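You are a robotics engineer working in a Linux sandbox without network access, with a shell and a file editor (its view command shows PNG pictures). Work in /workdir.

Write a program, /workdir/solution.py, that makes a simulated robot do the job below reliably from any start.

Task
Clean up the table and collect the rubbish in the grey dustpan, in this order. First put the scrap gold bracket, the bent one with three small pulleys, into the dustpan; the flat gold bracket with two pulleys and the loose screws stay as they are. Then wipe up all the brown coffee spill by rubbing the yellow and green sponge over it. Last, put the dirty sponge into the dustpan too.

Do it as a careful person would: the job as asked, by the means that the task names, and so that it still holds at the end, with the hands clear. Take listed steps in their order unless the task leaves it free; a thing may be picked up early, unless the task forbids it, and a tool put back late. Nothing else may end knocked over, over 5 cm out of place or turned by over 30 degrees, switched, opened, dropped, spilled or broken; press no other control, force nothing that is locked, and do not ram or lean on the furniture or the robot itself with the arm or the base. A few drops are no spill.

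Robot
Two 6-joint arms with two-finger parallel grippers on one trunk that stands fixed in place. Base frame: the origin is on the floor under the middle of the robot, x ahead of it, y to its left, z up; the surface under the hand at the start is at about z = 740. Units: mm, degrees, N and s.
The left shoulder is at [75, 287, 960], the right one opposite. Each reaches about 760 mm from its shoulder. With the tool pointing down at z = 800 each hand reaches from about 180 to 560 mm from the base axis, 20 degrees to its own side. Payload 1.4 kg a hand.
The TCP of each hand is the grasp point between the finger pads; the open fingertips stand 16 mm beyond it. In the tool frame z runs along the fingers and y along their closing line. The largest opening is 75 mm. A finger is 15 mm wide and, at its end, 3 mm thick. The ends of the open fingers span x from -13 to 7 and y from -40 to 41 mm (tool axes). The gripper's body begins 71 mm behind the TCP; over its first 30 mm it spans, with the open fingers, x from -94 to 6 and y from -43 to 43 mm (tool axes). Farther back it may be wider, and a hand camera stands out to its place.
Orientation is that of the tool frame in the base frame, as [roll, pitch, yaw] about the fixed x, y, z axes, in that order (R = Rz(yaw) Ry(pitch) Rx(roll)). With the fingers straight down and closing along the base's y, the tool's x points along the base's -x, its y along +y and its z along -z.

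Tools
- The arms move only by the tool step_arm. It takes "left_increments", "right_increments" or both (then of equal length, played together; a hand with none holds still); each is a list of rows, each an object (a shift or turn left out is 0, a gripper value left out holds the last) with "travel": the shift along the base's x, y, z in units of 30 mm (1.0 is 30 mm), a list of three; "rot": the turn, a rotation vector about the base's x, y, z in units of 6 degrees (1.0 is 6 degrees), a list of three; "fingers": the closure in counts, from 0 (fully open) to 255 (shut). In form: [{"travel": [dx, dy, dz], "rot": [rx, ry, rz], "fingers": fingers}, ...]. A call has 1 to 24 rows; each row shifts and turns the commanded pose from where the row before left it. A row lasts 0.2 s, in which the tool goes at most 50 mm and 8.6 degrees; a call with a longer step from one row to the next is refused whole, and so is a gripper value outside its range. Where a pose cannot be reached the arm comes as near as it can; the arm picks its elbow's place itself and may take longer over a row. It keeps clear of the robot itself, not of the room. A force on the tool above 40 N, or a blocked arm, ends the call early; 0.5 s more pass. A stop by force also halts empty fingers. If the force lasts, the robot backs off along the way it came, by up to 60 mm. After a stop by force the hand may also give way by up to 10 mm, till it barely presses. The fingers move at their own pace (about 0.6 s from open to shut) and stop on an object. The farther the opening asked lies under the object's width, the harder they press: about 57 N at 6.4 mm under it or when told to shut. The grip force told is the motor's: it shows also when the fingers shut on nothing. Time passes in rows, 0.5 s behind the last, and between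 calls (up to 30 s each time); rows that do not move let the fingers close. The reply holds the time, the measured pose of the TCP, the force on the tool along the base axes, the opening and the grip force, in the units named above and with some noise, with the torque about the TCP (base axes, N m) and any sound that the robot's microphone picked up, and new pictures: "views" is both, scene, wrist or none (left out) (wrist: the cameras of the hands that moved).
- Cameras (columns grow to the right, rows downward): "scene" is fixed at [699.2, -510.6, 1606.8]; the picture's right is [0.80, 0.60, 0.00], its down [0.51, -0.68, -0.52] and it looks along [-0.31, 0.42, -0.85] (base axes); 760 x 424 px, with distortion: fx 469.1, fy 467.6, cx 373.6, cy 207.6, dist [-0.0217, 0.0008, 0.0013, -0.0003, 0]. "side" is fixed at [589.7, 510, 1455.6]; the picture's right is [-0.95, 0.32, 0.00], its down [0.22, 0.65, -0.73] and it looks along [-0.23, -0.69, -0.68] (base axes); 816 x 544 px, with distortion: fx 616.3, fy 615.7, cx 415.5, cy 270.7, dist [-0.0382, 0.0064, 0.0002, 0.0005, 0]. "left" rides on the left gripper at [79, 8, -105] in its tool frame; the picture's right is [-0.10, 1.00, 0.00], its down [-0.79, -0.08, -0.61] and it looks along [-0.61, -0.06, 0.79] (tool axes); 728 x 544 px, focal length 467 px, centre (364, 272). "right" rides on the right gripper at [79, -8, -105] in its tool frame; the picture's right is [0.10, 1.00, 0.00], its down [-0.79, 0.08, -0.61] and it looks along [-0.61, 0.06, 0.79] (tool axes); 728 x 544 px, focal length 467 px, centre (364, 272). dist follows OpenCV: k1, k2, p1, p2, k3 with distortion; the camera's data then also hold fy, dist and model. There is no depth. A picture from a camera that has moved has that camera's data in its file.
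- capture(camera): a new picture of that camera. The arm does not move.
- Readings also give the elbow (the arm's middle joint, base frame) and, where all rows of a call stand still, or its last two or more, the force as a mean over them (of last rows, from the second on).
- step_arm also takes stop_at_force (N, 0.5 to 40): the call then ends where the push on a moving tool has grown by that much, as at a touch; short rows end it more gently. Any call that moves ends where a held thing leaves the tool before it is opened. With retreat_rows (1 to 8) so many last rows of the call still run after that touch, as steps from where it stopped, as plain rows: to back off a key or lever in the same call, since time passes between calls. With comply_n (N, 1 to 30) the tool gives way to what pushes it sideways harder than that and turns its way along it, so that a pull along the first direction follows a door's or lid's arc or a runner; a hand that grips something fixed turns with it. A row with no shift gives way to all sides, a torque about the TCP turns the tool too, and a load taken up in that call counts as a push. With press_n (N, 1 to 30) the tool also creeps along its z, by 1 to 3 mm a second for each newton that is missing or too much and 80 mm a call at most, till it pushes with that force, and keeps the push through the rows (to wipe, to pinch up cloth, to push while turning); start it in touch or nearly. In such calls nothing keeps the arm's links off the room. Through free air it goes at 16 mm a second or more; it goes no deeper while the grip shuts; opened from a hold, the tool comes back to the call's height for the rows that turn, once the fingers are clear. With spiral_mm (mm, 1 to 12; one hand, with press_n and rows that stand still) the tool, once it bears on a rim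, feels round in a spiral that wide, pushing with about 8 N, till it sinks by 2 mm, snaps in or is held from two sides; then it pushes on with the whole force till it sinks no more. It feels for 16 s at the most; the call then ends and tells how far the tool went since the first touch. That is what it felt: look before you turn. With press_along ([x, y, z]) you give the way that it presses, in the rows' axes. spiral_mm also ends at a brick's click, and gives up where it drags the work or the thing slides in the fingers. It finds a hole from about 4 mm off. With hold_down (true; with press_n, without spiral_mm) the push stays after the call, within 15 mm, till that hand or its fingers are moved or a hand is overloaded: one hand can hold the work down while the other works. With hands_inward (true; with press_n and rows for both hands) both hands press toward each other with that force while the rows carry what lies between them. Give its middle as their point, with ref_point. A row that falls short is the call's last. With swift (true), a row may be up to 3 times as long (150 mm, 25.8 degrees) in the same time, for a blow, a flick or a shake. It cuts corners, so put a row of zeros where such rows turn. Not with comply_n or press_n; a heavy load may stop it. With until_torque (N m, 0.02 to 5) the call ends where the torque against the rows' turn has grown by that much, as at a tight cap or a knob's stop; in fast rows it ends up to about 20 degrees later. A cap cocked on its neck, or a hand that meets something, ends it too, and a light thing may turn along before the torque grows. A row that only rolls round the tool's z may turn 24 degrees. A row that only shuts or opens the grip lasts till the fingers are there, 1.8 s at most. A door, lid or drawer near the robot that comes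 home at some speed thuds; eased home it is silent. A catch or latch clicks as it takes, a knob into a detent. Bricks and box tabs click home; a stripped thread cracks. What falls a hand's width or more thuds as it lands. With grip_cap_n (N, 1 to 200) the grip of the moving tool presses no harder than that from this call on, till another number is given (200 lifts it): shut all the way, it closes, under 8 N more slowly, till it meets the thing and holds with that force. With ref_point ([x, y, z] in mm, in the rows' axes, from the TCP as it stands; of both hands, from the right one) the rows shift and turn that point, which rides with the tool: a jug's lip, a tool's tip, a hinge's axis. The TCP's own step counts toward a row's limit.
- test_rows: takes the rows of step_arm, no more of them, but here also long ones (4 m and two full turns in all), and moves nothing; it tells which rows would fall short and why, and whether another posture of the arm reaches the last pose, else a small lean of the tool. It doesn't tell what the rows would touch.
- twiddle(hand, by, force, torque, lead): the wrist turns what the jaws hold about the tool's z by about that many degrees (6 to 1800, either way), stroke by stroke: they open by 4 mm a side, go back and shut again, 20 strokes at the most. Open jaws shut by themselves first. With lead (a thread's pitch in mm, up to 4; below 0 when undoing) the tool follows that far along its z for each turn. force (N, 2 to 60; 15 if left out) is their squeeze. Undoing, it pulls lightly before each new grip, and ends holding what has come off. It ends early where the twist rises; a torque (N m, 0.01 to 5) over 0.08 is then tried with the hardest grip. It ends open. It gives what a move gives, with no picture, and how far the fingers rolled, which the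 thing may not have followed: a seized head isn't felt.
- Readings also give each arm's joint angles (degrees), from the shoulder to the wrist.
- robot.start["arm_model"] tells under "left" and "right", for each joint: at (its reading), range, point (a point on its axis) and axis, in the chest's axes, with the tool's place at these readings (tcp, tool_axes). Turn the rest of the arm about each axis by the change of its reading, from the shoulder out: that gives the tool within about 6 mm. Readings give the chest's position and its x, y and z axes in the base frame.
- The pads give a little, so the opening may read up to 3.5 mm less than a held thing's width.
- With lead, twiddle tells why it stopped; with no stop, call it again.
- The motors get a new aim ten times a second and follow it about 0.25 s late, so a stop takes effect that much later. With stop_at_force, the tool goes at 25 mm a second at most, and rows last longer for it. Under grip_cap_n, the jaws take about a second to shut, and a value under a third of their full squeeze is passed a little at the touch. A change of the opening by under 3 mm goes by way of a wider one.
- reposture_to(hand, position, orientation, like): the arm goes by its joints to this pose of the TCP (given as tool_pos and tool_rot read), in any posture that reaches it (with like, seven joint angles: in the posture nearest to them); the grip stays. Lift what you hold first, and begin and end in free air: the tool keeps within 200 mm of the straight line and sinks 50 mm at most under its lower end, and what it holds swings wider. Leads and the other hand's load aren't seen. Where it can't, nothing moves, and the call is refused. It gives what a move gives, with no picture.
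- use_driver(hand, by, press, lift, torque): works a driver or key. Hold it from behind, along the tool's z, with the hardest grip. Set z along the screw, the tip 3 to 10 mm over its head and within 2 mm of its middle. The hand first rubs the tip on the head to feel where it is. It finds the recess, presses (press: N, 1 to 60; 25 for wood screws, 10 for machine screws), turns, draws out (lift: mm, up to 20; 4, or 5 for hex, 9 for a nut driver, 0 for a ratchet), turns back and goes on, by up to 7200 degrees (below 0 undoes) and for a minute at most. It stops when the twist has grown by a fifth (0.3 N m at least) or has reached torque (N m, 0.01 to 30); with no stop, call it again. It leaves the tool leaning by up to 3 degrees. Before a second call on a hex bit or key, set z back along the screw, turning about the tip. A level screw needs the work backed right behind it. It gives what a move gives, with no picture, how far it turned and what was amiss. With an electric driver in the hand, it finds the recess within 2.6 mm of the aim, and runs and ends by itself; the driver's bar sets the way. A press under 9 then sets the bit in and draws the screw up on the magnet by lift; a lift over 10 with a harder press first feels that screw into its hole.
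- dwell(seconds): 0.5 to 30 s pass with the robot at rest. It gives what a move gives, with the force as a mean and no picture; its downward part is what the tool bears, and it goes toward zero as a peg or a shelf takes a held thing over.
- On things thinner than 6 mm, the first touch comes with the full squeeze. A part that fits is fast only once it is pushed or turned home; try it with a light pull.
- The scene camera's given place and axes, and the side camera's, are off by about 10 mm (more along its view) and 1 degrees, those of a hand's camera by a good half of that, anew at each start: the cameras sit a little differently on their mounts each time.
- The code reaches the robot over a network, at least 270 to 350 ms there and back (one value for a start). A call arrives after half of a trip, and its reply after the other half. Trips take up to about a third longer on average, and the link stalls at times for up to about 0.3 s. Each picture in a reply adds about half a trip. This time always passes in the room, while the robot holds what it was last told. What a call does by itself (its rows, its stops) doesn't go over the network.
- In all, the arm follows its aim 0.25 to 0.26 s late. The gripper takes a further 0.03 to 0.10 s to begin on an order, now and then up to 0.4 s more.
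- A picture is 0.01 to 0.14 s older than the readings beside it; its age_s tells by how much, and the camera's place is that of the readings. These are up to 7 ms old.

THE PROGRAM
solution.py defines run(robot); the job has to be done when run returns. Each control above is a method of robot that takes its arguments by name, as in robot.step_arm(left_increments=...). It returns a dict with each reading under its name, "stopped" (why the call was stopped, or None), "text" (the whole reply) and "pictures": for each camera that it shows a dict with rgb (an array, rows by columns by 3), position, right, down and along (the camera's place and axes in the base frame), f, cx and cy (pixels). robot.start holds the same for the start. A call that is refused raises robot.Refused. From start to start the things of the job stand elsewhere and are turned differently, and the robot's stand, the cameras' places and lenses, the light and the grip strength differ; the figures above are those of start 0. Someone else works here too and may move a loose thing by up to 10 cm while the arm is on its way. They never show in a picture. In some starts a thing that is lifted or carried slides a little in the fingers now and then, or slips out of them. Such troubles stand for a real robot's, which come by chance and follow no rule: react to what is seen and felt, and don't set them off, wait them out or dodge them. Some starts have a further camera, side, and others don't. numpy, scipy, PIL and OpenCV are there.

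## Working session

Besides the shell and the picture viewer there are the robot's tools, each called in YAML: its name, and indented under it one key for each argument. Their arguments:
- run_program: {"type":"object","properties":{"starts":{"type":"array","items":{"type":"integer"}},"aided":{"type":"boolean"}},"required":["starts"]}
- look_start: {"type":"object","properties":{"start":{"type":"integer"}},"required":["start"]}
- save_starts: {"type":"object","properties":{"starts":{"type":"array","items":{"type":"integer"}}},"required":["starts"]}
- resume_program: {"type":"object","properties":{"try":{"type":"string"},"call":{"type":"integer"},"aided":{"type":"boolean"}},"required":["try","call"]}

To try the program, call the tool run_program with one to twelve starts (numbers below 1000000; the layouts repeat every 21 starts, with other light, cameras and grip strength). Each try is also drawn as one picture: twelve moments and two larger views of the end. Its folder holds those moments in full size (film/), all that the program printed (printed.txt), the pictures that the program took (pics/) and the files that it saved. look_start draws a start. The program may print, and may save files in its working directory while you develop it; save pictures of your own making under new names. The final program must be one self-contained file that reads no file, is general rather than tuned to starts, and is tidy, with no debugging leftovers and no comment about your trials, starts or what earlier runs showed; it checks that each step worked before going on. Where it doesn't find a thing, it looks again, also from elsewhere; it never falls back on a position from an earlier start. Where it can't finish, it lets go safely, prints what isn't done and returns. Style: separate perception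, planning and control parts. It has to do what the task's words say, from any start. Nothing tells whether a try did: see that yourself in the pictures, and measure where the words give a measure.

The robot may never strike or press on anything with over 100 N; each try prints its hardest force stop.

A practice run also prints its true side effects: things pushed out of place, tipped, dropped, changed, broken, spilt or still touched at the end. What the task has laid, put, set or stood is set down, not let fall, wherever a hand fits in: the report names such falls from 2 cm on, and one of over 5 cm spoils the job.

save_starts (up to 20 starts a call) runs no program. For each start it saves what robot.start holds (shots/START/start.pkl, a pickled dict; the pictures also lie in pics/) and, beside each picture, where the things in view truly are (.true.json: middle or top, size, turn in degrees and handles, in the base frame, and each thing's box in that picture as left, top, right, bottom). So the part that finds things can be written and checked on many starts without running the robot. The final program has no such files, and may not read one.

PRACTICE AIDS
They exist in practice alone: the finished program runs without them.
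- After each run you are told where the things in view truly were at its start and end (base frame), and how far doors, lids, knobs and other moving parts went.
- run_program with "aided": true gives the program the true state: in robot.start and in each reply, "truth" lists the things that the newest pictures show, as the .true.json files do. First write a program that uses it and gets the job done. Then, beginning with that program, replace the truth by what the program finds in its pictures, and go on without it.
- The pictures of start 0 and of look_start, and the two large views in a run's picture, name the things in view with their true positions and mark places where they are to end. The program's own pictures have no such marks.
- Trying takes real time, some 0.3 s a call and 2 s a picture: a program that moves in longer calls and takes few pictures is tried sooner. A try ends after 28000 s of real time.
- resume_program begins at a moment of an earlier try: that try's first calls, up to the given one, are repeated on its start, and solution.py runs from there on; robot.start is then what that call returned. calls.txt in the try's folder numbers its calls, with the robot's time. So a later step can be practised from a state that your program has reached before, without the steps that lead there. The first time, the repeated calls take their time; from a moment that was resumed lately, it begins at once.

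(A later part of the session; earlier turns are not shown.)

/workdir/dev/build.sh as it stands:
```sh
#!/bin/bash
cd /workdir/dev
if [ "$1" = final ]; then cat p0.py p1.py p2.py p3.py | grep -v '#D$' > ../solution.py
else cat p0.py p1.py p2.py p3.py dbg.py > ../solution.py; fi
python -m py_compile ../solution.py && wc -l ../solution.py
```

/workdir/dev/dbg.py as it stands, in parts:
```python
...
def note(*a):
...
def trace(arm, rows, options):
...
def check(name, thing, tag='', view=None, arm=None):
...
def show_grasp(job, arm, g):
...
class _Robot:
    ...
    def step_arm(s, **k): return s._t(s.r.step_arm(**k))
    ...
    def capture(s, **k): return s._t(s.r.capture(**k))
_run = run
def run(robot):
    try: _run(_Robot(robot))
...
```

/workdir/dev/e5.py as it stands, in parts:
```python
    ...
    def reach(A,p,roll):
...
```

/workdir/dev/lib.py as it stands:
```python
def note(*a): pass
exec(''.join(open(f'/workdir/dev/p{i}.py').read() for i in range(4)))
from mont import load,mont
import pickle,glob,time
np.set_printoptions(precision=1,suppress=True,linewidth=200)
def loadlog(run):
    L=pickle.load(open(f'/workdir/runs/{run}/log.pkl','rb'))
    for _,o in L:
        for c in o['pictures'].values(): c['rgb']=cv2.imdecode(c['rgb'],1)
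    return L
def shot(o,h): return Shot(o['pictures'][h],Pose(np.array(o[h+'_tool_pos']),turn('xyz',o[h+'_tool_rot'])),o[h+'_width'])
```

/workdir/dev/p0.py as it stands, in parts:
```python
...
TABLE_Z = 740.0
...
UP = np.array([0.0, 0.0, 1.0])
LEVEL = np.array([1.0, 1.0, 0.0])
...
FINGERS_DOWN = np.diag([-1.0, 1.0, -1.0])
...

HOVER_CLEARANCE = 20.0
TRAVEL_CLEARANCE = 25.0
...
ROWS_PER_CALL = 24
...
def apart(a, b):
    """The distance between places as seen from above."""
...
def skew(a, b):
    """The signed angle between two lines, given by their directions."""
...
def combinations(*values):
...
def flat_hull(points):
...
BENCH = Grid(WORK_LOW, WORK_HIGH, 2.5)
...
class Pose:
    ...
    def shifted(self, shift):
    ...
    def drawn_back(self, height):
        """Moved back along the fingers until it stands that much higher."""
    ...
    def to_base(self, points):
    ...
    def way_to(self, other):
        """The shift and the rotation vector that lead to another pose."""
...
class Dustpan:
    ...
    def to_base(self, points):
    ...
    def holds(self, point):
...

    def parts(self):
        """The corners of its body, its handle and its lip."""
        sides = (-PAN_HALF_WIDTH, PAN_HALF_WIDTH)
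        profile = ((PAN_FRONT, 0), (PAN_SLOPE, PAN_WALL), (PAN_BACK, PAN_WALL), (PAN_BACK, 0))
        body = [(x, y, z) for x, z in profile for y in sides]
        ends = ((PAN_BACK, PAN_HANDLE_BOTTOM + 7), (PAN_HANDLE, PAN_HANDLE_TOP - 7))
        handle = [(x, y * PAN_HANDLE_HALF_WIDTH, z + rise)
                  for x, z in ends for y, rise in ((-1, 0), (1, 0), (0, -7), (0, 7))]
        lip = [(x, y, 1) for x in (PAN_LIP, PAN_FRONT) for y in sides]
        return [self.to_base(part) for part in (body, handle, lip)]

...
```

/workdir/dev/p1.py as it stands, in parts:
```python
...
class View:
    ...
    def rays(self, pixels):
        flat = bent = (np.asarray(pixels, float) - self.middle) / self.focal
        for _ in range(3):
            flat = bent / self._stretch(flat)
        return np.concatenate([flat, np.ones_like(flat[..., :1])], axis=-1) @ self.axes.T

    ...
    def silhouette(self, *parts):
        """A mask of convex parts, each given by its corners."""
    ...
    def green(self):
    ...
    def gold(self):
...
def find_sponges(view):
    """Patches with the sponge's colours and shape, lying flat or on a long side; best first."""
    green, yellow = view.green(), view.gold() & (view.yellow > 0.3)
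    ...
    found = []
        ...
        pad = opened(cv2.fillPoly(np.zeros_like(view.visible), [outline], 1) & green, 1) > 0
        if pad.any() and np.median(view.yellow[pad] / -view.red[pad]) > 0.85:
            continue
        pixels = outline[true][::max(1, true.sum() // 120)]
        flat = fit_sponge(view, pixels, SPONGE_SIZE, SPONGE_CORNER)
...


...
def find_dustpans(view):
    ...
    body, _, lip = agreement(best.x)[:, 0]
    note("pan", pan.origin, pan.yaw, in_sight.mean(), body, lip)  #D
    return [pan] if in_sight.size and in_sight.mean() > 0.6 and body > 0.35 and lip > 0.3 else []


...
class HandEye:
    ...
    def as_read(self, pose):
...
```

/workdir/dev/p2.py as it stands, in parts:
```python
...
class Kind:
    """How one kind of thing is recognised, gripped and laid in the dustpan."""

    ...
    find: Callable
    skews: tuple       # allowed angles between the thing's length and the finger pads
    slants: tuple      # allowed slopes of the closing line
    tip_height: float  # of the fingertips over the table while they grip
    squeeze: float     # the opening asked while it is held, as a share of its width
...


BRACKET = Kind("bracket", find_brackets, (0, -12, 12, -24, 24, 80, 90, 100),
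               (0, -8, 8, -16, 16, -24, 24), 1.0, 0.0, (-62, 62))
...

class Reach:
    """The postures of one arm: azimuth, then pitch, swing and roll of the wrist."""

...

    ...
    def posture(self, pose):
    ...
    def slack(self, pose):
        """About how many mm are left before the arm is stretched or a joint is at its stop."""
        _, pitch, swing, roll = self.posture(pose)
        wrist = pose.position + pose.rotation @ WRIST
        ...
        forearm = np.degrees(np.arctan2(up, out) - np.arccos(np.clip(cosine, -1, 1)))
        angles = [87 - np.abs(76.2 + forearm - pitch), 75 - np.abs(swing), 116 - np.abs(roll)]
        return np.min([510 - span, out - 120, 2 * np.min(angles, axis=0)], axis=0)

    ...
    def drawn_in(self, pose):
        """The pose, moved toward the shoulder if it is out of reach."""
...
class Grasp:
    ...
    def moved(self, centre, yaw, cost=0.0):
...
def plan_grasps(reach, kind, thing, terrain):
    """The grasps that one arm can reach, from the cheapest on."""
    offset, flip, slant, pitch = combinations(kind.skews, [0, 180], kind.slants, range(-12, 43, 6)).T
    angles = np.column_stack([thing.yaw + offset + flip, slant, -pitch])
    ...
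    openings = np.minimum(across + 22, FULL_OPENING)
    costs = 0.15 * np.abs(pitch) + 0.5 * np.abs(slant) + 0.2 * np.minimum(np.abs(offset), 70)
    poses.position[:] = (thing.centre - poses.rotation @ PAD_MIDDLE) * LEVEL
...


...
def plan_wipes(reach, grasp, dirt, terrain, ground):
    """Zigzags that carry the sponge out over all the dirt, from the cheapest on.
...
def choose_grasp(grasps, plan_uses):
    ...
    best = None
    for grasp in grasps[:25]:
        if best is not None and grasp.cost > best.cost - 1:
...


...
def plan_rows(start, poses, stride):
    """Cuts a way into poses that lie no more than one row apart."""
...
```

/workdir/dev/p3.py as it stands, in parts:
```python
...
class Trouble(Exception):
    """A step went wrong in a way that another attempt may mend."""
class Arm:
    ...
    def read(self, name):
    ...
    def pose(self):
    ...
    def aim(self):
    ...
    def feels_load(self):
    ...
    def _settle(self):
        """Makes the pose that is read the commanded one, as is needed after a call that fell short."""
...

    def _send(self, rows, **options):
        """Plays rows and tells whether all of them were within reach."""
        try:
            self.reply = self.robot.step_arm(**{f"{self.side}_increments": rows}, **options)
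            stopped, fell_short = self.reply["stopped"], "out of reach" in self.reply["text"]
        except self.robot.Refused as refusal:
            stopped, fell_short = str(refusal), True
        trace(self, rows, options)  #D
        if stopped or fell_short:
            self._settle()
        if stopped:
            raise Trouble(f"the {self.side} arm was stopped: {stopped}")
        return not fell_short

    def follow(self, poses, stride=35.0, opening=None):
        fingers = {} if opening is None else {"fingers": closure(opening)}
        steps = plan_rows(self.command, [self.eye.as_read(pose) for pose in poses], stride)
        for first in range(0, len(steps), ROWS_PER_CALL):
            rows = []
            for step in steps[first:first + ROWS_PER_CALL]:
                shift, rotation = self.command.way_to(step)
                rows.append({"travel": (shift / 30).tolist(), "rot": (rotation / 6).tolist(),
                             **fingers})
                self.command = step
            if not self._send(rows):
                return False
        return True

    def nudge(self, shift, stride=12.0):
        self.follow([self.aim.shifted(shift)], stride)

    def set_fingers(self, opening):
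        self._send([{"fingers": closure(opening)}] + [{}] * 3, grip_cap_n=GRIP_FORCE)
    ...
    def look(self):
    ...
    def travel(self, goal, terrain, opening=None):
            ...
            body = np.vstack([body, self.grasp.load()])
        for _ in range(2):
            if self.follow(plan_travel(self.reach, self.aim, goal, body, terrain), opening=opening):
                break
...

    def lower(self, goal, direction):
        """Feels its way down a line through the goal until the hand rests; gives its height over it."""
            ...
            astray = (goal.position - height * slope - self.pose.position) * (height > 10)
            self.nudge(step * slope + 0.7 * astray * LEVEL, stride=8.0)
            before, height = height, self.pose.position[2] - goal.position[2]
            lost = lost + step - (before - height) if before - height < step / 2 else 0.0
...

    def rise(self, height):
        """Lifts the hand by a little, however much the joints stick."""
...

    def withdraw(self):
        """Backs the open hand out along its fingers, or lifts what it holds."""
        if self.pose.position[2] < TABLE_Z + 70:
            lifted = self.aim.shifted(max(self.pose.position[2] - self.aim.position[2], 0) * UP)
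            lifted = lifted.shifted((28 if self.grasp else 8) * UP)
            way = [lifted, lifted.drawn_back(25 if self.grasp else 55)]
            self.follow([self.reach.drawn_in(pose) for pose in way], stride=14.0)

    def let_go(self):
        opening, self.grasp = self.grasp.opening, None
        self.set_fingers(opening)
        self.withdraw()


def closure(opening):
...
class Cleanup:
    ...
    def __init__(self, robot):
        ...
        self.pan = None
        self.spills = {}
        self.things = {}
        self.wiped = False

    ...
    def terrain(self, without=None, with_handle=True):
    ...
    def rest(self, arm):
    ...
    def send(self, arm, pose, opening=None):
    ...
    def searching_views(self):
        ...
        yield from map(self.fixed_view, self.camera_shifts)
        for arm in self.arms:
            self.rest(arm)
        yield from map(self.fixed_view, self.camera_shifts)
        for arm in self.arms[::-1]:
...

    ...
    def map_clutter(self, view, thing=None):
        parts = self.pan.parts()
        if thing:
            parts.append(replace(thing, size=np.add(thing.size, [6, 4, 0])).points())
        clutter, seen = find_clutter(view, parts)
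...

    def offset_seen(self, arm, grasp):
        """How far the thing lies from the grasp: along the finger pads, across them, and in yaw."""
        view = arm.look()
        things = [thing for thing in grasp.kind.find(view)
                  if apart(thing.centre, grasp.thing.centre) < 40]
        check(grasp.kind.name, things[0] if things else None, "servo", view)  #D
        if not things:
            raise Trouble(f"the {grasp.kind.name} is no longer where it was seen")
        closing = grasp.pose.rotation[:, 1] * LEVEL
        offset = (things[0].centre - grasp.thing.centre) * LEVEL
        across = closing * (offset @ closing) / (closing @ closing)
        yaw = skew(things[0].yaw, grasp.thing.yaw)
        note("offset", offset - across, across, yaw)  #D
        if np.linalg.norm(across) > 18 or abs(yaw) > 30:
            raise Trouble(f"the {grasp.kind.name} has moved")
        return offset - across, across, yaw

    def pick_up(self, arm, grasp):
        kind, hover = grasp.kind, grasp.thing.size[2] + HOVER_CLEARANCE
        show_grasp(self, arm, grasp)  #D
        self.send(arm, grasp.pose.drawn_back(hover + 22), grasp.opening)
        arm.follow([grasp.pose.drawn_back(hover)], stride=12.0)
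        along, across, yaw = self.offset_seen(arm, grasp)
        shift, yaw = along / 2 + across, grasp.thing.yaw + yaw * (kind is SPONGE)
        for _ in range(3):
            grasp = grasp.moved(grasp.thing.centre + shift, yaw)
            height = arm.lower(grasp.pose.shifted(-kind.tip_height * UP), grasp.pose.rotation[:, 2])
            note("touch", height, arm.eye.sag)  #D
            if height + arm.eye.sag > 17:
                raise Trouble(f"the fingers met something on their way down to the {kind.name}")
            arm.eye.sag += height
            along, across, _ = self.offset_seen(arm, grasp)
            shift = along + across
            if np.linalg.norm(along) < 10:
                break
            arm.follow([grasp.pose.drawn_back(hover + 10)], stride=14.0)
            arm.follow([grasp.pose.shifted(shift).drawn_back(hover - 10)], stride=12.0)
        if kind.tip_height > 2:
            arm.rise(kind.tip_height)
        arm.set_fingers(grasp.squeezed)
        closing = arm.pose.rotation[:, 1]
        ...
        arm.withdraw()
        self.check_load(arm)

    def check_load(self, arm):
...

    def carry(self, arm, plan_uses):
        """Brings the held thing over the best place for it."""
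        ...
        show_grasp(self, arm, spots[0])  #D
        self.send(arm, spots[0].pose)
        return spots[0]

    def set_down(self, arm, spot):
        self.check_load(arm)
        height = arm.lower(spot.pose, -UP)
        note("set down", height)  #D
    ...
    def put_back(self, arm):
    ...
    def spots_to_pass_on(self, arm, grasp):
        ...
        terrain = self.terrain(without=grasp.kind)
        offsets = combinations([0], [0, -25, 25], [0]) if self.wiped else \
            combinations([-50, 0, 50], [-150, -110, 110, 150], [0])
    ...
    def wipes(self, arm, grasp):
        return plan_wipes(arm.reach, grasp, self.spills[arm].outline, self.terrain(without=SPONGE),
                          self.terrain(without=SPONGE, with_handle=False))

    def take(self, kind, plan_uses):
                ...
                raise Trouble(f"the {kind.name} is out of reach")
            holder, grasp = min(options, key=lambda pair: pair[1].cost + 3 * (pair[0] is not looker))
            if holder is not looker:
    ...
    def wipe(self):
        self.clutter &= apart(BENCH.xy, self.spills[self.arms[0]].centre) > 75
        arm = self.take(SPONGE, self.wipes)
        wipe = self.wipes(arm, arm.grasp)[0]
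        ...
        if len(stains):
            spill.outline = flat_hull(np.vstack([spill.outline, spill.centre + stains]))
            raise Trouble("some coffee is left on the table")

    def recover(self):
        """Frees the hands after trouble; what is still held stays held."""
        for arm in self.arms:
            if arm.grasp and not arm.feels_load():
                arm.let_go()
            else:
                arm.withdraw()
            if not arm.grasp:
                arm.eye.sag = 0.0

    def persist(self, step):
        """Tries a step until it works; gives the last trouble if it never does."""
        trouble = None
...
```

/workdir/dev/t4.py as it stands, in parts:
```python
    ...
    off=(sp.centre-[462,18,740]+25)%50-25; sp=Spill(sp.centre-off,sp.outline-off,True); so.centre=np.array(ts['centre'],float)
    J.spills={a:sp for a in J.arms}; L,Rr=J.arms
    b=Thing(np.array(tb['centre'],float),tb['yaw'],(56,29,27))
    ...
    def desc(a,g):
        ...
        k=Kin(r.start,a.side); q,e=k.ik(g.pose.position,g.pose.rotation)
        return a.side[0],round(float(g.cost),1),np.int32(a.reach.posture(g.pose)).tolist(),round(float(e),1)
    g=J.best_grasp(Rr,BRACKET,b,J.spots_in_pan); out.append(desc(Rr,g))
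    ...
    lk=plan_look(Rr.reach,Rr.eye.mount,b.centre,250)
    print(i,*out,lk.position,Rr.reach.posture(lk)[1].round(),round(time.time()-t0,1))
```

View /workdir/dev/pics/b.png

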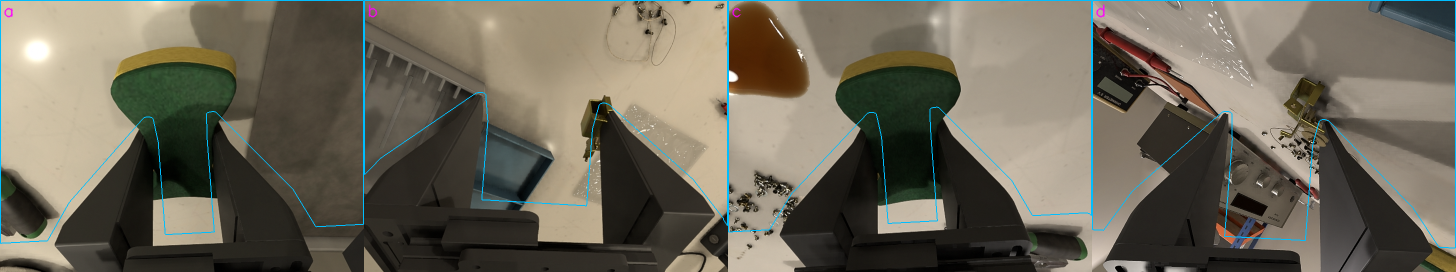

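```bash
cd /workdir/dev; cat > ed.py <<'EOF'
def sub(f,a,b):
    s=open(f).read(); assert s.count(a)==1,(f,a,s.count(a)); open(f,'w').write(s.replace(a,b))
def cut(f,a,b,new):
    s=open(f).read(); assert s.count(a)==1,(f,a,s.count(a)); i=s.index(a); j=s.index(b,i+1); open(f,'w').write(s[:i]+new+s[j:])
EOF
python - <<'EOF'
from ed import *
sub('p1.py',"""        if pad.any() and np.median(view.yellow[pad] / -view.red[pad]) > 0.85:
            continue
""","""        # The scouring pad's green is a bluish one, though less so in deep shade.
        bluish = view.yellow[pad] < -view.red[pad] * np.interp(view.light[pad], [0.2, 0.3], [1.1, 0.85])
        if pad.any() and bluish.mean() < 0.5:
            continue
""")
sub('p1.py','''    note("pan", pan.origin, pan.yaw, in_sight.mean(), body, lip)  #D\n''','''    note("pan", pan.origin, pan.yaw, in_sight.sum(), body, lip)  #D\n''')
cut('p2.py','    skews: tuple','    tip_height','''    skews: tuple       # allowed angles between the thing's length and the finger pads
    pitches: range     # allowed leans of the fingers about the closing line
''')
cut('p2.py','BRACKET = Kind','class Reach','''BRACKET = Kind("bracket", find_brackets, (0, -12, 12, -24, 24, -36, 36, 80, 90, 100),
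               range(-12, 43, 6), 1.0, 0.0, (-62, 62))
SPONGE = Kind("sponge", find_sponges, (0,), range(-6, 31, 6), 7.0, 0.56, (-40, -20, 0, 20, 40))


''')
sub('p2.py',"        _, pitch, swing, roll = self.posture(pose)","        azimuth, pitch, swing, roll = self.posture(pose)")
sub('p2.py',"""        angles = [87 - np.abs(76.2 + forearm - pitch), 75 - np.abs(swing), 116 - np.abs(roll)]
""","""        angles = [69 - np.abs(azimuth), 87 - np.abs(76.2 + forearm - pitch), 75 - np.abs(swing),
                  116 - np.abs(roll)]
""")
sub('p2.py',"2 * np.min(angles, axis=0)]","3 * np.min(angles, axis=0)]")
sub('p2.py',"combinations(kind.skews, [0, 180], kind.slants, range(-12, 43, 6)).T","combinations(kind.skews, [0, 180], SLANTS, kind.pitches).T")
sub('p2.py',"costs = 0.15 * np.abs(pitch) + 0.5 * np.abs(slant) + 0.2 * np.minimum(np.abs(offset), 70)","costs = 0.007 * pitch ** 2 + 0.05 * slant ** 2 + 0.2 * np.minimum(np.abs(offset), 70)")
sub('p0.py',"HOVER_CLEARANCE","# The slopes of the closing line that a grasp may have.\nSLANTS = (0, -8, 8, -16, 16)\nHOVER_CLEARANCE")
sub('p2.py',"grasps[:25]","grasps[:40]")
cut('p3.py','    def _send(','    def nudge(','''    def _send(self, rows, **options):
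        """Plays rows and tells whether all of them were carried out."""
        try:
            self.reply = self.robot.step_arm(**{f"{self.side}_increments": rows}, **options)
            stopped = self.reply["stopped"]
        except self.robot.Refused as refusal:
            stopped = str(refusal)
        trace(self, rows, options)  #D
        if not stopped and "out of reach" not in self.reply["text"]:
            return True
        self._settle()
        # The robot reports a loss also when a thing merely settles between the fingers.
        if stopped and ("left the tool" not in stopped or self.grasp and not self.feels_load()):
            raise Trouble(f"the {self.side} arm was stopped: {stopped}")
        return False

    def follow(self, poses, stride=35.0, opening=None):
        """Goes through the poses and tells whether it got to the last."""
        fingers = {} if opening is None else {"fingers": closure(opening)}
        steps = plan_rows(self.command, [self.eye.as_read(pose) for pose in poses], stride)
        for first in range(0, len(steps), ROWS_PER_CALL):
            rows = []
            for step in steps[first:first + ROWS_PER_CALL]:
                shift, rotation = self.command.way_to(step)
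                rows.append({"travel": (shift / 30).tolist(), "rot": (rotation / 6).tolist(),
                             **fingers})
                self.command = step
            if not self._send(rows):
                return False
        return True

''')
sub('p3.py','''    def parts(self):
        """Convex parts that enclose''','''    def sees_load(self):
        view = self.look()
        between = self.pose.to_base(combinations([-25, 35], [-15, 15], [0, 25]))
        share = np.mean((view.gold() | view.green())[view.silhouette(between) > 0])
        check(self.grasp.kind.name, None, f"held {share:.2f} w {self.opening}", view, self)  #D
        return share > 0.05

    def parts(self):
        """Convex parts that enclose''')
sub('p3.py',"""        for _ in range(2):
            if self.follow(plan_travel""","""        for _ in range(3):
            if self.follow(plan_travel""")
sub('p3.py',"""        self.follow([self.aim.shifted(shift)], stride)""","""        return self.follow([self.aim.shifted(shift)], stride)""")
sub('p3.py',"""            self.nudge(step * slope + 0.7 * astray * LEVEL, stride=8.0)
""","""            if not self.nudge(step * slope + 0.7 * astray * LEVEL, stride=8.0) and not self.grasp:
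                raise Trouble(f"the {self.side} arm is at the end of its reach")
""")
cut('p3.py','    def withdraw(','    def let_go(','''    def withdraw(self):
        """Backs the open hand out along its fingers, or lifts what it holds."""
        for _ in range(3):
            if self.pose.position[2] > TABLE_Z + 70:
                break
            lag = max(self.pose.position[2] - self.aim.position[2], 0)
            lifted = self.aim.shifted((lag + (28 if self.grasp else 8)) * UP)
            way = [lifted, lifted.drawn_back(25 if self.grasp else 55)]
            if self.follow([self.reach.drawn_in(pose) for pose in way], stride=14.0):
                break

''')
cut('p3.py','    def offset_seen(','    def carry(','''    def offset_seen(self, arm, grasp):
        """How far the thing lies from the grasp: along the finger pads, across them, and in yaw."""
        view = arm.look()
        things = [thing for thing in grasp.kind.find(view)
                  if apart(thing.centre, grasp.thing.centre) < 40]
        check(grasp.kind.name, things[0] if things else None, "servo", view)  #D
        if not things:
            return None
        closing = grasp.pose.rotation[:, 1] * LEVEL
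        offset = (things[0].centre - grasp.thing.centre) * LEVEL
        across = closing * (offset @ closing) / (closing @ closing)
        note("offset", offset - across, across, skew(things[0].yaw, grasp.thing.yaw))  #D
        return offset - across, across, skew(things[0].yaw, grasp.thing.yaw)

    def take_aim(self, arm, grasp):
        """Hovers over a thing and corrects the grasp by where it appears between the fingers."""
        hover = grasp.thing.size[2] + HOVER_CLEARANCE
        self.send(arm, grasp.pose.drawn_back(hover + 22), grasp.opening)
        arm.follow([grasp.pose.drawn_back(hover)], stride=12.0)
        offset = self.offset_seen(arm, grasp)
        if offset is None or np.linalg.norm(offset[1]) > 20 or abs(offset[2]) > 30:
            raise Trouble(f"the {grasp.kind.name} is no longer where it was seen")
        along, across, yaw = offset
        return grasp.moved(grasp.thing.centre + along / 2 + across,
                           grasp.thing.yaw + yaw * (grasp.kind is SPONGE))

    def straddle(self, arm, grasp):
        """Sets the open fingertips on the bench on both sides of a thing; gives the thing."""
        kind, hover = grasp.kind, grasp.thing.size[2] + HOVER_CLEARANCE
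        for attempt in range(3):
            if attempt:
                arm.withdraw()
                arm.follow([grasp.pose.drawn_back(hover + rise) for rise in (10, -10)], stride=12.0)
            height = arm.lower(grasp.pose.shifted(-kind.tip_height * UP), grasp.pose.rotation[:, 2])
            note("touch", height, arm.eye.sag)  #D
            if height + arm.eye.sag > 17:
                raise Trouble(f"the fingers met something on their way down to the {kind.name}")
            arm.eye.sag += height
            along, across, _ = self.offset_seen(arm, grasp) or np.zeros((3, 3))
            grasp = grasp.moved(grasp.thing.centre + along + across, grasp.thing.yaw)
            if np.linalg.norm(along) < 10:
                break
        return grasp.thing

    def pick_up(self, arm, grasp):
        show_grasp(self, arm, grasp)  #D
        kind, thing = grasp.kind, self.straddle(arm, self.take_aim(arm, grasp))
        if kind.tip_height > 2:
            arm.rise(kind.tip_height)
        arm.set_fingers(grasp.squeezed)
        closing = arm.pose.rotation[:, 1]
        centre = thing.centre + closing * (closing @ (arm.pose.position - thing.centre)) * LEVEL
        arm.grasp = replace(grasp, pose=arm.pose, thing=replace(thing, centre=centre))
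        if not arm.feels_load():
            arm.let_go()
            raise Trouble(f"the fingers missed the {kind.name}")
        self.things.pop(kind, None)
        arm.withdraw()
        self.check_load(arm)

    def check_load(self, arm):
        if not arm.sees_load():
            name = arm.grasp.kind.name
            if arm.feels_load():
                self.put_back(arm)
            else:
                arm.let_go()
            raise Trouble(f"the {name} is not in the hand")

''')
sub('p3.py',"""        self.send(arm, spots[0].pose)
        return""","""        self.send(arm, spots[0].pose)
        self.check_load(arm)
        return""")
sub('p3.py',"""        self.check_load(arm)
        height = arm.lower(spot.pose, -UP)""","""        height = arm.lower(spot.pose, -UP)""")
sub('p3.py',"combinations([0], [0, -25, 25], [0]) if self.wiped","combinations([0, -30], [0, -25, 25], [0]) if self.wiped")
sub('p3.py',"""        return plan_wipes(arm.reach, grasp, self.spills[arm].outline, self.terrain(without=SPONGE),
""","""        dirt = self.spills[arm].centre + self.dirt
        return plan_wipes(arm.reach, grasp, dirt, self.terrain(without=SPONGE),
""")
sub('p3.py',"        self.spills = {}\n","        self.spills = {}\n        self.dirt = None\n")
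sub('p3.py',"""        for arm in self.arms:
            self.rest(arm)
        pans = []""","""        self.dirt = spill.outline - spill.centre
        for arm in self.arms:
            self.rest(arm)
        pans = []""")
sub('p3.py',"            spill.outline = flat_hull(np.vstack([spill.outline, spill.centre + stains]))\n","            self.dirt = flat_hull(stains)\n")
sub('p3.py',"        self.clutter &= apart(BENCH.xy, self.spills[self.arms[0]].centre) > 75\n","")
sub('p3.py',"""        parts = self.pan.parts()
        if thing:""","""        parts = self.pan.parts()
        parts += [1.3 * spill.outline - 0.3 * spill.centre for spill in self.spills.values()]
        if thing:""")
cut('p3.py','    def recover(','    def persist(','''    def recover(self):
        """Frees the hands after trouble; what is still held stays held."""
        for arm in self.arms:
            if arm.grasp and not arm.feels_load():
                lifted = arm.pose.position[2] > arm.grasp.pose.position[2] + 15
                if not (lifted and arm.sees_load()):
                    arm.let_go()
            arm.withdraw()
            if not arm.grasp:
                arm.eye.sag = 0.0

''')
sub('t4.py',"J.spills={a:sp for a in J.arms};","J.spills={a:sp for a in J.arms}; J.dirt=sp.outline-sp.centre;")
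sub('t4.py',"np.int32(a.reach.posture(g.pose)).tolist(),round(float(e),1)","np.int32(np.rint(Rotation.from_matrix(g.pose.rotation @ FINGERS_DOWN).as_euler('ZXY', degrees=True)[1:])).tolist(),int(skew(Rotation.from_matrix(g.pose.rotation @ FINGERS_DOWN).as_euler('ZXY', degrees=True)[0],g.thing.yaw)),int(a.reach.slack(g.pose))")
sub('t4.py',"lk.position,Rr.reach.posture(lk)[1].round(),","sp.centre[:2],")
EOF
python t4.py | tr -d "',"
```

```text
0 (r 29.8 [0 -42] 80 20) (l 5.3 [0 -24] 0 129) (r 9.8 [8 -30] 0 32) 1.2 (r 1.5 [0 6] 0 33) [462.  18.] 1.6
1 (r 24.1 [8 -42] 24 26) (l 4.7 [0 -18] 0 146) (r 21.0 [-16 -30] 0 24) 2.4 (r 0.0 [0 0] 0 45) [462.  18.] 1.8
2 (r 12.9 [0 -30] 0 37) (l 4.6 [0 6] 0 74) None 4.4 (r 0.3 [0 -6] 0 40) [462.  18.] 1.6
3 (r 13.6 [0 -30] 0 34) (l 5.0 [0 -18] 0 92) (r 0.8 [0 -6] 0 39) 2.7 (r 0.0 [0 0] 0 51) [412. -32.] 1.7
4 (r 27.1 [0 -42] -80 37) (l 7.9 [0 -18] 0 113) (r 4.1 [0 -24] 0 33) 5.6 (r 0.0 [0 0] 0 43) [462. -32.] 1.6
5 (r 20.5 [-16 12] 12 27) (l 3.7 [0 -18] 0 101) (r 0.6 [0 -6] 0 36) 1.4 (r 0.0 [0 0] 0 59) [412. -32.] 1.4
6 (r 12.5 [-8 -24] 0 33) (l 4.8 [-8 -6] 0 142) (r 31.8 [16 -30] 0 10) 1.4 (r 0.0 [0 0] 0 57) [412. -32.] 1.3
7 (r 9.9 [-8 6] 0 25) (l 1.4 [0 0] 0 61) (r 29.1 [-16 -30] 0 12) 1.4 (r 0.0 [0 0] 0 51) [412.  18.] 1.4
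8 (r 32.8 [8 -42] 36 18) (l 5.5 [0 -18] 0 156) (r 34.1 [16 -30] 0 8) 3.2 (r 0.3 [0 6] 0 39) [462.  18.] 1.3
9 (r 12.5 [-8 -24] 0 39) (l 7.0 [0 -24] 0 130) None 3.0 (r 0.1 [0 0] 0 43) [462. -32.] 1.6
10 (r 15.2 [0 -36] 0 30) (l 8.4 [0 -18] 0 121) (r 35.4 [-16 -30] 0 12) 6.1 (r 0.0 [0 0] 0 39) [462. -32.] 1.7
11 (r 9.3 [0 -18] 0 43) (l 3.1 [0 -6] 0 166) None 2.8 (r 0.0 [0 0] 0 52) [412.  18.] 1.5
12 (r 21.6 [16 12] -12 22) (l 5.6 [0 -6] 0 103) None 5.3 (r 0.3 [0 6] 0 33) [462.  68.] 2.0
13 (r 17.4 [-8 -30] -11 25) (l 3.7 [0 -18] 0 189) None 1.5 (r 0.3 [0 6] 0 37) [462.  18.] 1.6
14 (r 16.2 [-8 12] 24 23) (l 8.1 [0 -18] 0 119) None 5.8 (r 0.1 [0 0] 0 58) [462. -32.] 2.2
15 (r 9.8 [0 -18] 0 25) (l 0.4 [0 -6] 0 66) (r 20.0 [16 -30] 0 27) 0.2 (r 0.0 [0 0] 0 44) [412.  18.] 1.4
16 (r 12.3 [0 -30] 0 35) (l 4.9 [0 -18] 0 144) (r 22.4 [16 -30] 0 24) 2.7 (r 1.0 [0 6] 0 34) [462.  18.] 1.5
17 (r 14.1 [-8 -30] 0 41) (l 4.8 [-8 -6] 0 141) (r 15.2 [16 -18] 0 39) 1.4 (r 0.4 [0 6] 0 37) [462.  18.] 2.1
18 (r 33.4 [16 -42] 12 23) (l 4.6 [0 -18] 0 137) (r 12.5 [8 -24] 0 19) 2.3 (r 0.9 [0 6] 0 25) [462.  18.] 1.6
19 (r 12.2 [8 12] 0 20) (l 5.2 [0 0] 0 72) (r 6.1 [0 -18] 0 37) 5.2 (r 0.1 [0 0] 0 41) [412.  18.] 2.5
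20 (r 23.4 [0 -36] -36 22) (l 5.3 [0 -24] 0 132) None 1.2 (r 0.1 [0 0] 0 47) [462.  18.] 1.3
```

```bash
cd /workdir/dev; python - <<'EOF'
from ed import *
sub('p3.py',"key=lambda pair: pair[1].cost + 3 * (pair[0] is not looker))","key=lambda pair: pair[1].cost)")
sub('dbg.py',"_run = run\n","ATTEMPTS = 4\n_run = run\n")
EOF
./build.sh
```

```text
1476 ../solution.py
```

run_program:
  starts: [0,3,8,9,18]
  aided: true

```text
start 0: the program ran to its end; ended at 313 s after 188 calls; force stops 0; side effects: none; picture: runs/012_start0/film.png
truly, at the start (base frame, mm): three pulley bracket middle [679.0, -134.0, 753.0], turned -74.0 degrees; dustpan middle [445.0, -232.0, 772.0], turned -90.0 degrees; sponge middle [451.0, 140.0, 756.0]; sorting tray middle [628.0, -335.0, 750.0], turned -90.0 degrees; dial cord pulley middle [670.0, -133.0, 756.0], turned to -0.0 degrees (shut 0.0, open 360.0); snapped dial cord middle [647.0, -46.0, 751.0]; dial cord pulley middle [679.0, -128.0, 747.0], turned to -0.0 degrees (shut 0.0, open 360.0); dial cord pulley middle [620.0, 122.0, 749.0], turned to -0.0 degrees (shut 0.0, open 360.0); dial cord pulley middle [674.0, -113.0, 744.0], turned to 0.0 degrees (shut 0.0, open 360.0); 13 mm flat washer middle [623.0, 29.0, 740.0], turned -39.0 degrees; two pulley bracket middle [629.0, 110.0, 746.0], turned -90.0 degrees
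truly, at the end (base frame, mm): three pulley bracket middle [394.0, -299.0, 757.0], turned -106.0 degrees; dustpan middle [448.0, -233.0, 772.0], turned -90.0 degrees; sponge middle [486.0, -297.0, 760.0]; dial cord pulley middle [387.0, -294.0, 760.0], turned to -0.5 degrees (shut 0.0, open 360.0); dial cord pulley middle [397.0, -294.0, 751.0], turned to 0.1 degrees (shut 0.0, open 360.0); dial cord pulley middle [401.0, -279.0, 748.0], turned to 1120.8 degrees (shut 0.0, open 360.0); cross screwdriver middle [605.0, 360.0, 755.0], turned -82.0 degrees; parts scale tare button middle [414.0, 645.0, 759.0], slid to -0.0 (shut 0.0, open 2.0); sorting tray middle [628.0, -335.0, 750.0], turned -90.0 degrees
truly, parts that move: dial cord pulley turns from 0 (shut) to 360 (open) degrees: -0 at the start, -0 to -0 on the way, -0 at the end; dial cord pulley turns from 0 (shut) to 360 (open) degrees: -0 at the start, -0 to -0 on the way, -0 at the end; dial cord pulley turns from 0 (shut) to 360 (open) degrees: -0 at the start, -0 to -0 on the way, -0 at the end; dial cord pulley turns from 0 (shut) to 360 (open) degrees: 0 at the start, 0 to 0 on the way, 0 at the end; dial cord pulley turns from 0 (shut) to 360 (open) degrees: -0 at the start, -0 to -0 on the way, -0 at the end; dial cord pulley turns from 0 (shut) to 360 (open) degrees: -0 at the start, -0 to -0 on the way, -0 at the end; parts scale tare button slides from 0 (shut) to 2 (open) mm: -0 at the start, -0 to -0 on the way, -0 at the end; dial cord pulley turns from 0 (shut) to 360 (open) degrees: -0.5 at the start, -0.5 to -0.5 on the way, -0.5 at the end
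Done: the bracket and the sponge lie in the dustpan and the coffee is wiped up.

start 3: the program ran to its end; ended at 258 s after 151 calls; force stops 0; side effects: none; picture: runs/012_start3/film.png
truly, at the start (base frame, mm): three pulley bracket middle [626.0, -179.0, 753.0], turned -153.0 degrees; dustpan middle [395.0, -282.0, 772.0], turned -90.0 degrees; sponge middle [328.0, 75.0, 756.0]; dial cord pulley middle [570.0, 72.0, 749.0], turned to -0.0 degrees (shut 0.0, open 360.0); two pulley bracket middle [580.0, 60.0, 746.0], turned -90.0 degrees; 13 mm flat washer middle [573.0, -21.0, 740.0], turned -39.0 degrees; snapped dial cord middle [597.0, -96.0, 751.0]; dial pointer carriage middle [588.0, 29.0, 747.0], turned -86.0 degrees; dial cord pulley middle [599.0, 51.0, 749.0], turned to -0.0 degrees (shut 0.0, open 360.0); dial cord pulley middle [625.0, -170.0, 756.0], turned to -0.0 degrees (shut 0.0, open 360.0); dial cord pulley middle [632.0, -178.0, 747.0], turned to -0.0 degrees (shut 0.0, open 360.0); dial cord spring middle [614.0, -77.0, 742.0], turned -19.0 degrees; 12.8 mm crowned washer middle [611.0, -2.0, 740.0], turned -73.0 degrees; 12.8 mm crowned washer middle [614.0, -54.0, 740.0], turned -56.0 degrees; sorting tray middle [578.0, -385.0, 750.0], turned -90.0 degrees; dial cord pulley middle [646.0, -171.0, 744.0], turned to 0.0 degrees (shut 0.0, open 360.0)
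truly, at the end (base frame, mm): three pulley bracket middle [334.0, -323.0, 757.0], turned -120.0 degrees; dustpan middle [395.0, -282.0, 772.0], turned -90.0 degrees; sponge middle [416.0, -325.0, 760.0]; dial cord pulley middle [328.0, -316.0, 760.0], turned to -14.2 degrees (shut 0.0, open 360.0); dial cord pulley middle [338.0, -319.0, 751.0], turned to -0.6 degrees (shut 0.0, open 360.0); dial cord pulley middle [346.0, -305.0, 748.0], turned to -0.1 degrees (shut 0.0, open 360.0); cross screwdriver middle [555.0, 310.0, 755.0], turned -82.0 degrees; sorting tray middle [578.0, -385.0, 750.0], turned -90.0 degrees; pliers middle [622.0, 353.0, 748.0], turned 105.0 degrees; parts scale middle [450.0, 650.0, 749.0], turned -90.0 degrees; receiver band knob middle [688.0, 296.0, 790.0], turned to 0.0 degrees (shut 0.0, open 120.0); 6 mm pan head screw middle [596.0, -109.0, 742.0], turned -158.0 degrees; dial cord pulley middle [570.0, 72.0, 749.0], turned to -0.0 degrees (shut 0.0, open 360.0); snapped dial cord middle [597.0, -96.0, 751.0]; 5 mm pan head screw middle [586.0, -87.0, 742.0], turned -81.0 degrees
truly, parts that move: dial cord pulley turns from 0 (shut) to 360 (open) degrees: -0 at the start, -0 to -0 on the way, -0 at the end; dial cord pulley turns from 0 (shut) to 360 (open) degrees: -0 at the start, -0 to -0 on the way, -0 at the end; dial cord pulley turns from 0 (shut) to 360 (open) degrees: -0 at the start, -0 to 2.2 on the way, 2.2 at the end; dial cord pulley turns from 0 (shut) to 360 (open) degrees: -0 at the start, -0 to -0 on the way, 0 at the end; dial cord pulley turns from 0 (shut) to 360 (open) degrees: 0 at the start, 0 to 0 on the way, 0 at the end; dial cord pulley turns from 0 (shut) to 360 (open) degrees: -0 at the start, -0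 to -0 on the way, -0 at the end; receiver band knob turns from 0 (shut) to 120 (open) degrees: 0 at the start, 0 to 0 on the way, 0 at the end; dial cord pulley turns from 0 (shut) to 360 (open) degrees: -0.1 at the start, -0.1 to -0.1 on the way, -0.1 at the end
Done: the bracket and the sponge lie in the dustpan and the coffee is wiped up.

start 8: the program ran to its end; ended at 330 s after 194 calls; force stops 0; side effects: none; picture: runs/012_start8/film.png
truly, at the start (base frame, mm): three pulley bracket middle [677.0, -112.0, 753.0], turned -44.0 degrees; dustpan middle [445.0, -232.0, 772.0], turned -90.0 degrees; sponge middle [432.0, 188.0, 756.0]; dial cord pulley middle [620.0, 122.0, 749.0], turned to -0.0 degrees (shut 0.0, open 360.0); snapped dial cord middle [647.0, -46.0, 751.0]; dial cord pulley middle [669.0, -116.0, 756.0], turned to 0.0 degrees (shut 0.0, open 360.0); dial cord pulley middle [663.0, -96.0, 744.0], turned to 1.7 degrees (shut 0.0, open 360.0); two pulley bracket middle [630.0, 110.0, 746.0], turned -90.0 degrees
truly, at the end (base frame, mm): three pulley bracket middle [386.0, -283.0, 757.0], turned 67.0 degrees; dustpan middle [447.0, -232.0, 772.0], turned -90.0 degrees; sponge middle [466.0, -280.0, 760.0]; dial cord pulley middle [392.0, -289.0, 760.0], turned to -1.3 degrees (shut 0.0, open 360.0); dial cord pulley middle [376.0, -303.0, 748.0], turned to 38.1 degrees (shut 0.0, open 360.0); dial cord pulley middle [382.0, -288.0, 751.0], turned to -0.3 degrees (shut 0.0, open 360.0); cross screwdriver middle [605.0, 360.0, 755.0], turned -82.0 degrees; sorting tray middle [628.0, -335.0, 750.0], turned -90.0 degrees; parts scale tare button middle [414.0, 645.0, 759.0], slid to -0.0 (shut 0.0, open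 2.0)
truly, parts that move: dial cord pulley turns from 0 (shut) to 360 (open) degrees: -0 at the start, -0 to -0 on the way, -0 at the end; dial cord pulley turns from 0 (shut) to 360 (open) degrees: 0 at the start, 0 to 0 on the way, 0 at the end; dial cord pulley turns from 0 (shut) to 360 (open) degrees: 1.7 at the start, 1.7 to 1.7 on the way, 1.7 at the end; dial cord pulley turns from 0 (shut) to 360 (open) degrees: -0 at the start, -0 to -0 on the way, -0 at the end; dial cord pulley turns from 0 (shut) to 360 (open) degrees: -0 at the start, -0 to -0 on the way, -0 at the end; dial cord pulley turns from 0 (shut) to 360 (open) degrees: -0 at the start, -0 to -0 on the way, 0 at the end; parts scale tare button slides from 0 (shut) to 2 (open) mm: -0 at the start, -0 to -0 on the way, -0 at the end; dial cord pulley turns from 0 (shut) to 360 (open) degrees: -0 at the start, -0 to -0 on the way, -0 at the end
Done: the bracket and the sponge lie in the dustpan and the coffee is wiped up.

start 9: the program ran to its end; ended at 327 s after 196 calls; force stops 0; side effects: none; picture: runs/012_start9/film.png
truly, at the start (base frame, mm): three pulley bracket middle [590.0, -138.0, 753.0], turned -112.0 degrees; dustpan middle [434.0, -361.0, 772.0], turned 89.0 degrees; sponge middle [504.0, 225.0, 756.0]; dial cord pulley middle [583.0, -132.0, 756.0], turned to -0.0 degrees (shut 0.0, open 360.0); dial cord pulley middle [600.0, -119.0, 744.0], turned to 0.0 degrees (shut 0.0, open 360.0); sorting tray middle [628.0, -385.0, 750.0], turned -90.0 degrees; snapped dial cord middle [647.0, -96.0, 751.0]; dial cord pulley middle [620.0, 72.0, 749.0], turned to -0.0 degrees (shut 0.0, open 360.0); two pulley bracket middle [630.0, 60.0, 746.0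], turned -90.0 degrees; dial cord spring middle [664.0, -77.0, 742.0], turned -19.0 degrees; dial pointer carriage middle [638.0, 29.0, 747.0], turned -86.0 degrees
truly, at the end (base frame, mm): three pulley bracket middle [495.0, -299.0, 757.0], turned -94.0 degrees; dustpan middle [434.0, -361.0, 772.0], turned 89.0 degrees; sponge middle [395.0, -307.0, 760.0]; dial cord pulley middle [488.0, -295.0, 760.0], turned to -1.4 degrees (shut 0.0, open 360.0); dial cord pulley middle [497.0, -293.0, 751.0], turned to -0.0 degrees (shut 0.0, open 360.0); dial cord pulley middle [499.0, -277.0, 749.0], turned to 0.4 degrees (shut 0.0, open 360.0); parts scale tare button middle [414.0, 595.0, 759.0], slid to -0.0 (shut 0.0, open 2.0); cross screwdriver middle [605.0, 310.0, 755.0], turned -82.0 degrees; sorting tray middle [628.0, -385.0, 750.0], turned -90.0 degrees; parts scale middle [500.0, 650.0, 749.0], turned -90.0 degrees
truly, parts that move: dial cord pulley turns from 0 (shut) to 360 (open) degrees: -0 at the start, -0 to -0 on the way, -0 at the end; dial cord pulley turns from 0 (shut) to 360 (open) degrees: 0 at the start, 0 to 0 on the way, 0 at the end; dial cord pulley turns from 0 (shut) to 360 (open) degrees: -0 at the start, -0 to -0 on the way, -0 at the end; dial cord pulley turns from 0 (shut) to 360 (open) degrees: -0 at the start, -0 to -0 on the way, -0 at the end; dial cord pulley turns from 0 (shut) to 360 (open) degrees: -0 at the start, -0 to -0 on the way, -0 at the end; parts scale tare button slides from 0 (shut) to 2 (open) mm: -0 at the start, -0 to -0 on the way, -0 at the end; dial cord pulley turns from 0 (shut) to 360 (open) degrees: -0 at the start, -0 to -0 on the way, -0 at the end; dial cord pulley turns from 0 (shut) to 360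 (open) degrees: -6 at the start, -6 to -6 on the way, -6 at the end
TROUBLE the dustpan has moved
Done: the bracket and the sponge lie in the dustpan and the coffee is wiped up.

start 18: the program ran to its end; ended at 313 s after 187 calls; force stops 0; side effects: none; picture: runs/012_start18/film.png
truly, at the start (base frame, mm): three pulley bracket middle [693.0, -156.0, 753.0], turned -35.0 degrees; dustpan middle [445.0, -232.0, 772.0], turned -90.0 degrees; sponge middle [374.0, 170.0, 756.0]; sorting tray middle [628.0, -335.0, 750.0], turned -90.0 degrees; 7 mm pan head screw middle [592.0, 27.0, 742.0], turned -39.0 degrees; 7 mm pan head screw middle [599.0, 53.0, 742.0], turned 179.0 degrees; 8 mm pan head screw middle [606.0, 53.0, 746.0], turned 52.0 degrees; 12.2 mm crowned washer middle [607.0, 52.0, 743.0], turned -19.0 degrees; dial cord pulley middle [620.0, 122.0, 749.0], turned to -0.0 degrees (shut 0.0, open 360.0); dial cord pulley middle [686.0, -161.0, 756.0], turned to -0.0 degrees (shut 0.0, open 360.0); dial cord pulley middle [676.0, -142.0, 744.0], turned to 0.0 degrees (shut 0.0, open 360.0); snapped dial cord middle [647.0, -46.0, 751.0]; two pulley bracket middle [629.0, 110.0, 746.0], turned -90.0 degrees; dial cord pulley middle [689.0, -152.0, 747.0], turned to -0.0 degrees (shut 0.0, open 360.0); dial pointer carriage middle [638.0, 79.0, 747.0], turned -86.0 degrees
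truly, at the end (base frame, mm): three pulley bracket middle [381.0, -289.0, 757.0], turned 97.0 degrees; dustpan middle [445.0, -232.0, 772.0], turned -90.0 degrees; sponge middle [469.0, -283.0, 760.0]; dial cord pulley middle [389.0, -291.0, 760.0], turned to 9.4 degrees (shut 0.0, open 360.0); dial cord pulley middle [382.0, -311.0, 748.0], turned to -1.2 degrees (shut 0.0, open 360.0); cross screwdriver middle [605.0, 360.0, 755.0], turned -82.0 degrees; parts scale tare button middle [414.0, 645.0, 759.0], slid to -0.0 (shut 0.0, open 2.0); sorting tray middle [628.0, -335.0, 750.0], turned -90.0 degrees
truly, parts that move: dial cord pulley turns from 0 (shut) to 360 (open) degrees: -0 at the start, -0 to -0 on the way, -0 at the end; dial cord pulley turns from 0 (shut) to 360 (open) degrees: -0 at the start, -0 to -0 on the way, -0 at the end; dial cord pulley turns from 0 (shut) to 360 (open) degrees: 0 at the start, 0 to 0 on the way, 0 at the end; dial cord pulley turns from 0 (shut) to 360 (open) degrees: -0 at the start, -0 to -0 on the way, -0 at the end; dial cord pulley turns from 0 (shut) to 360 (open) degrees: -0 at the start, -0 to -0 on the way, -0 at the end; dial cord pulley turns from 0 (shut) to 360 (open) degrees: -0 at the start, -0 to -0 on the way, -0 at the end; parts scale tare button slides from 0 (shut) to 2 (open) mm: -0 at the start, -0 to -0 on the way, -0 at the end; dial cord pulley turns from 0 (shut) to 360 (open) degrees: -0 at the start, -0 to -0 on the way, -0 at the end
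Done: the bracket and the sponge lie in the dustpan and the coffee is wiped up.
```

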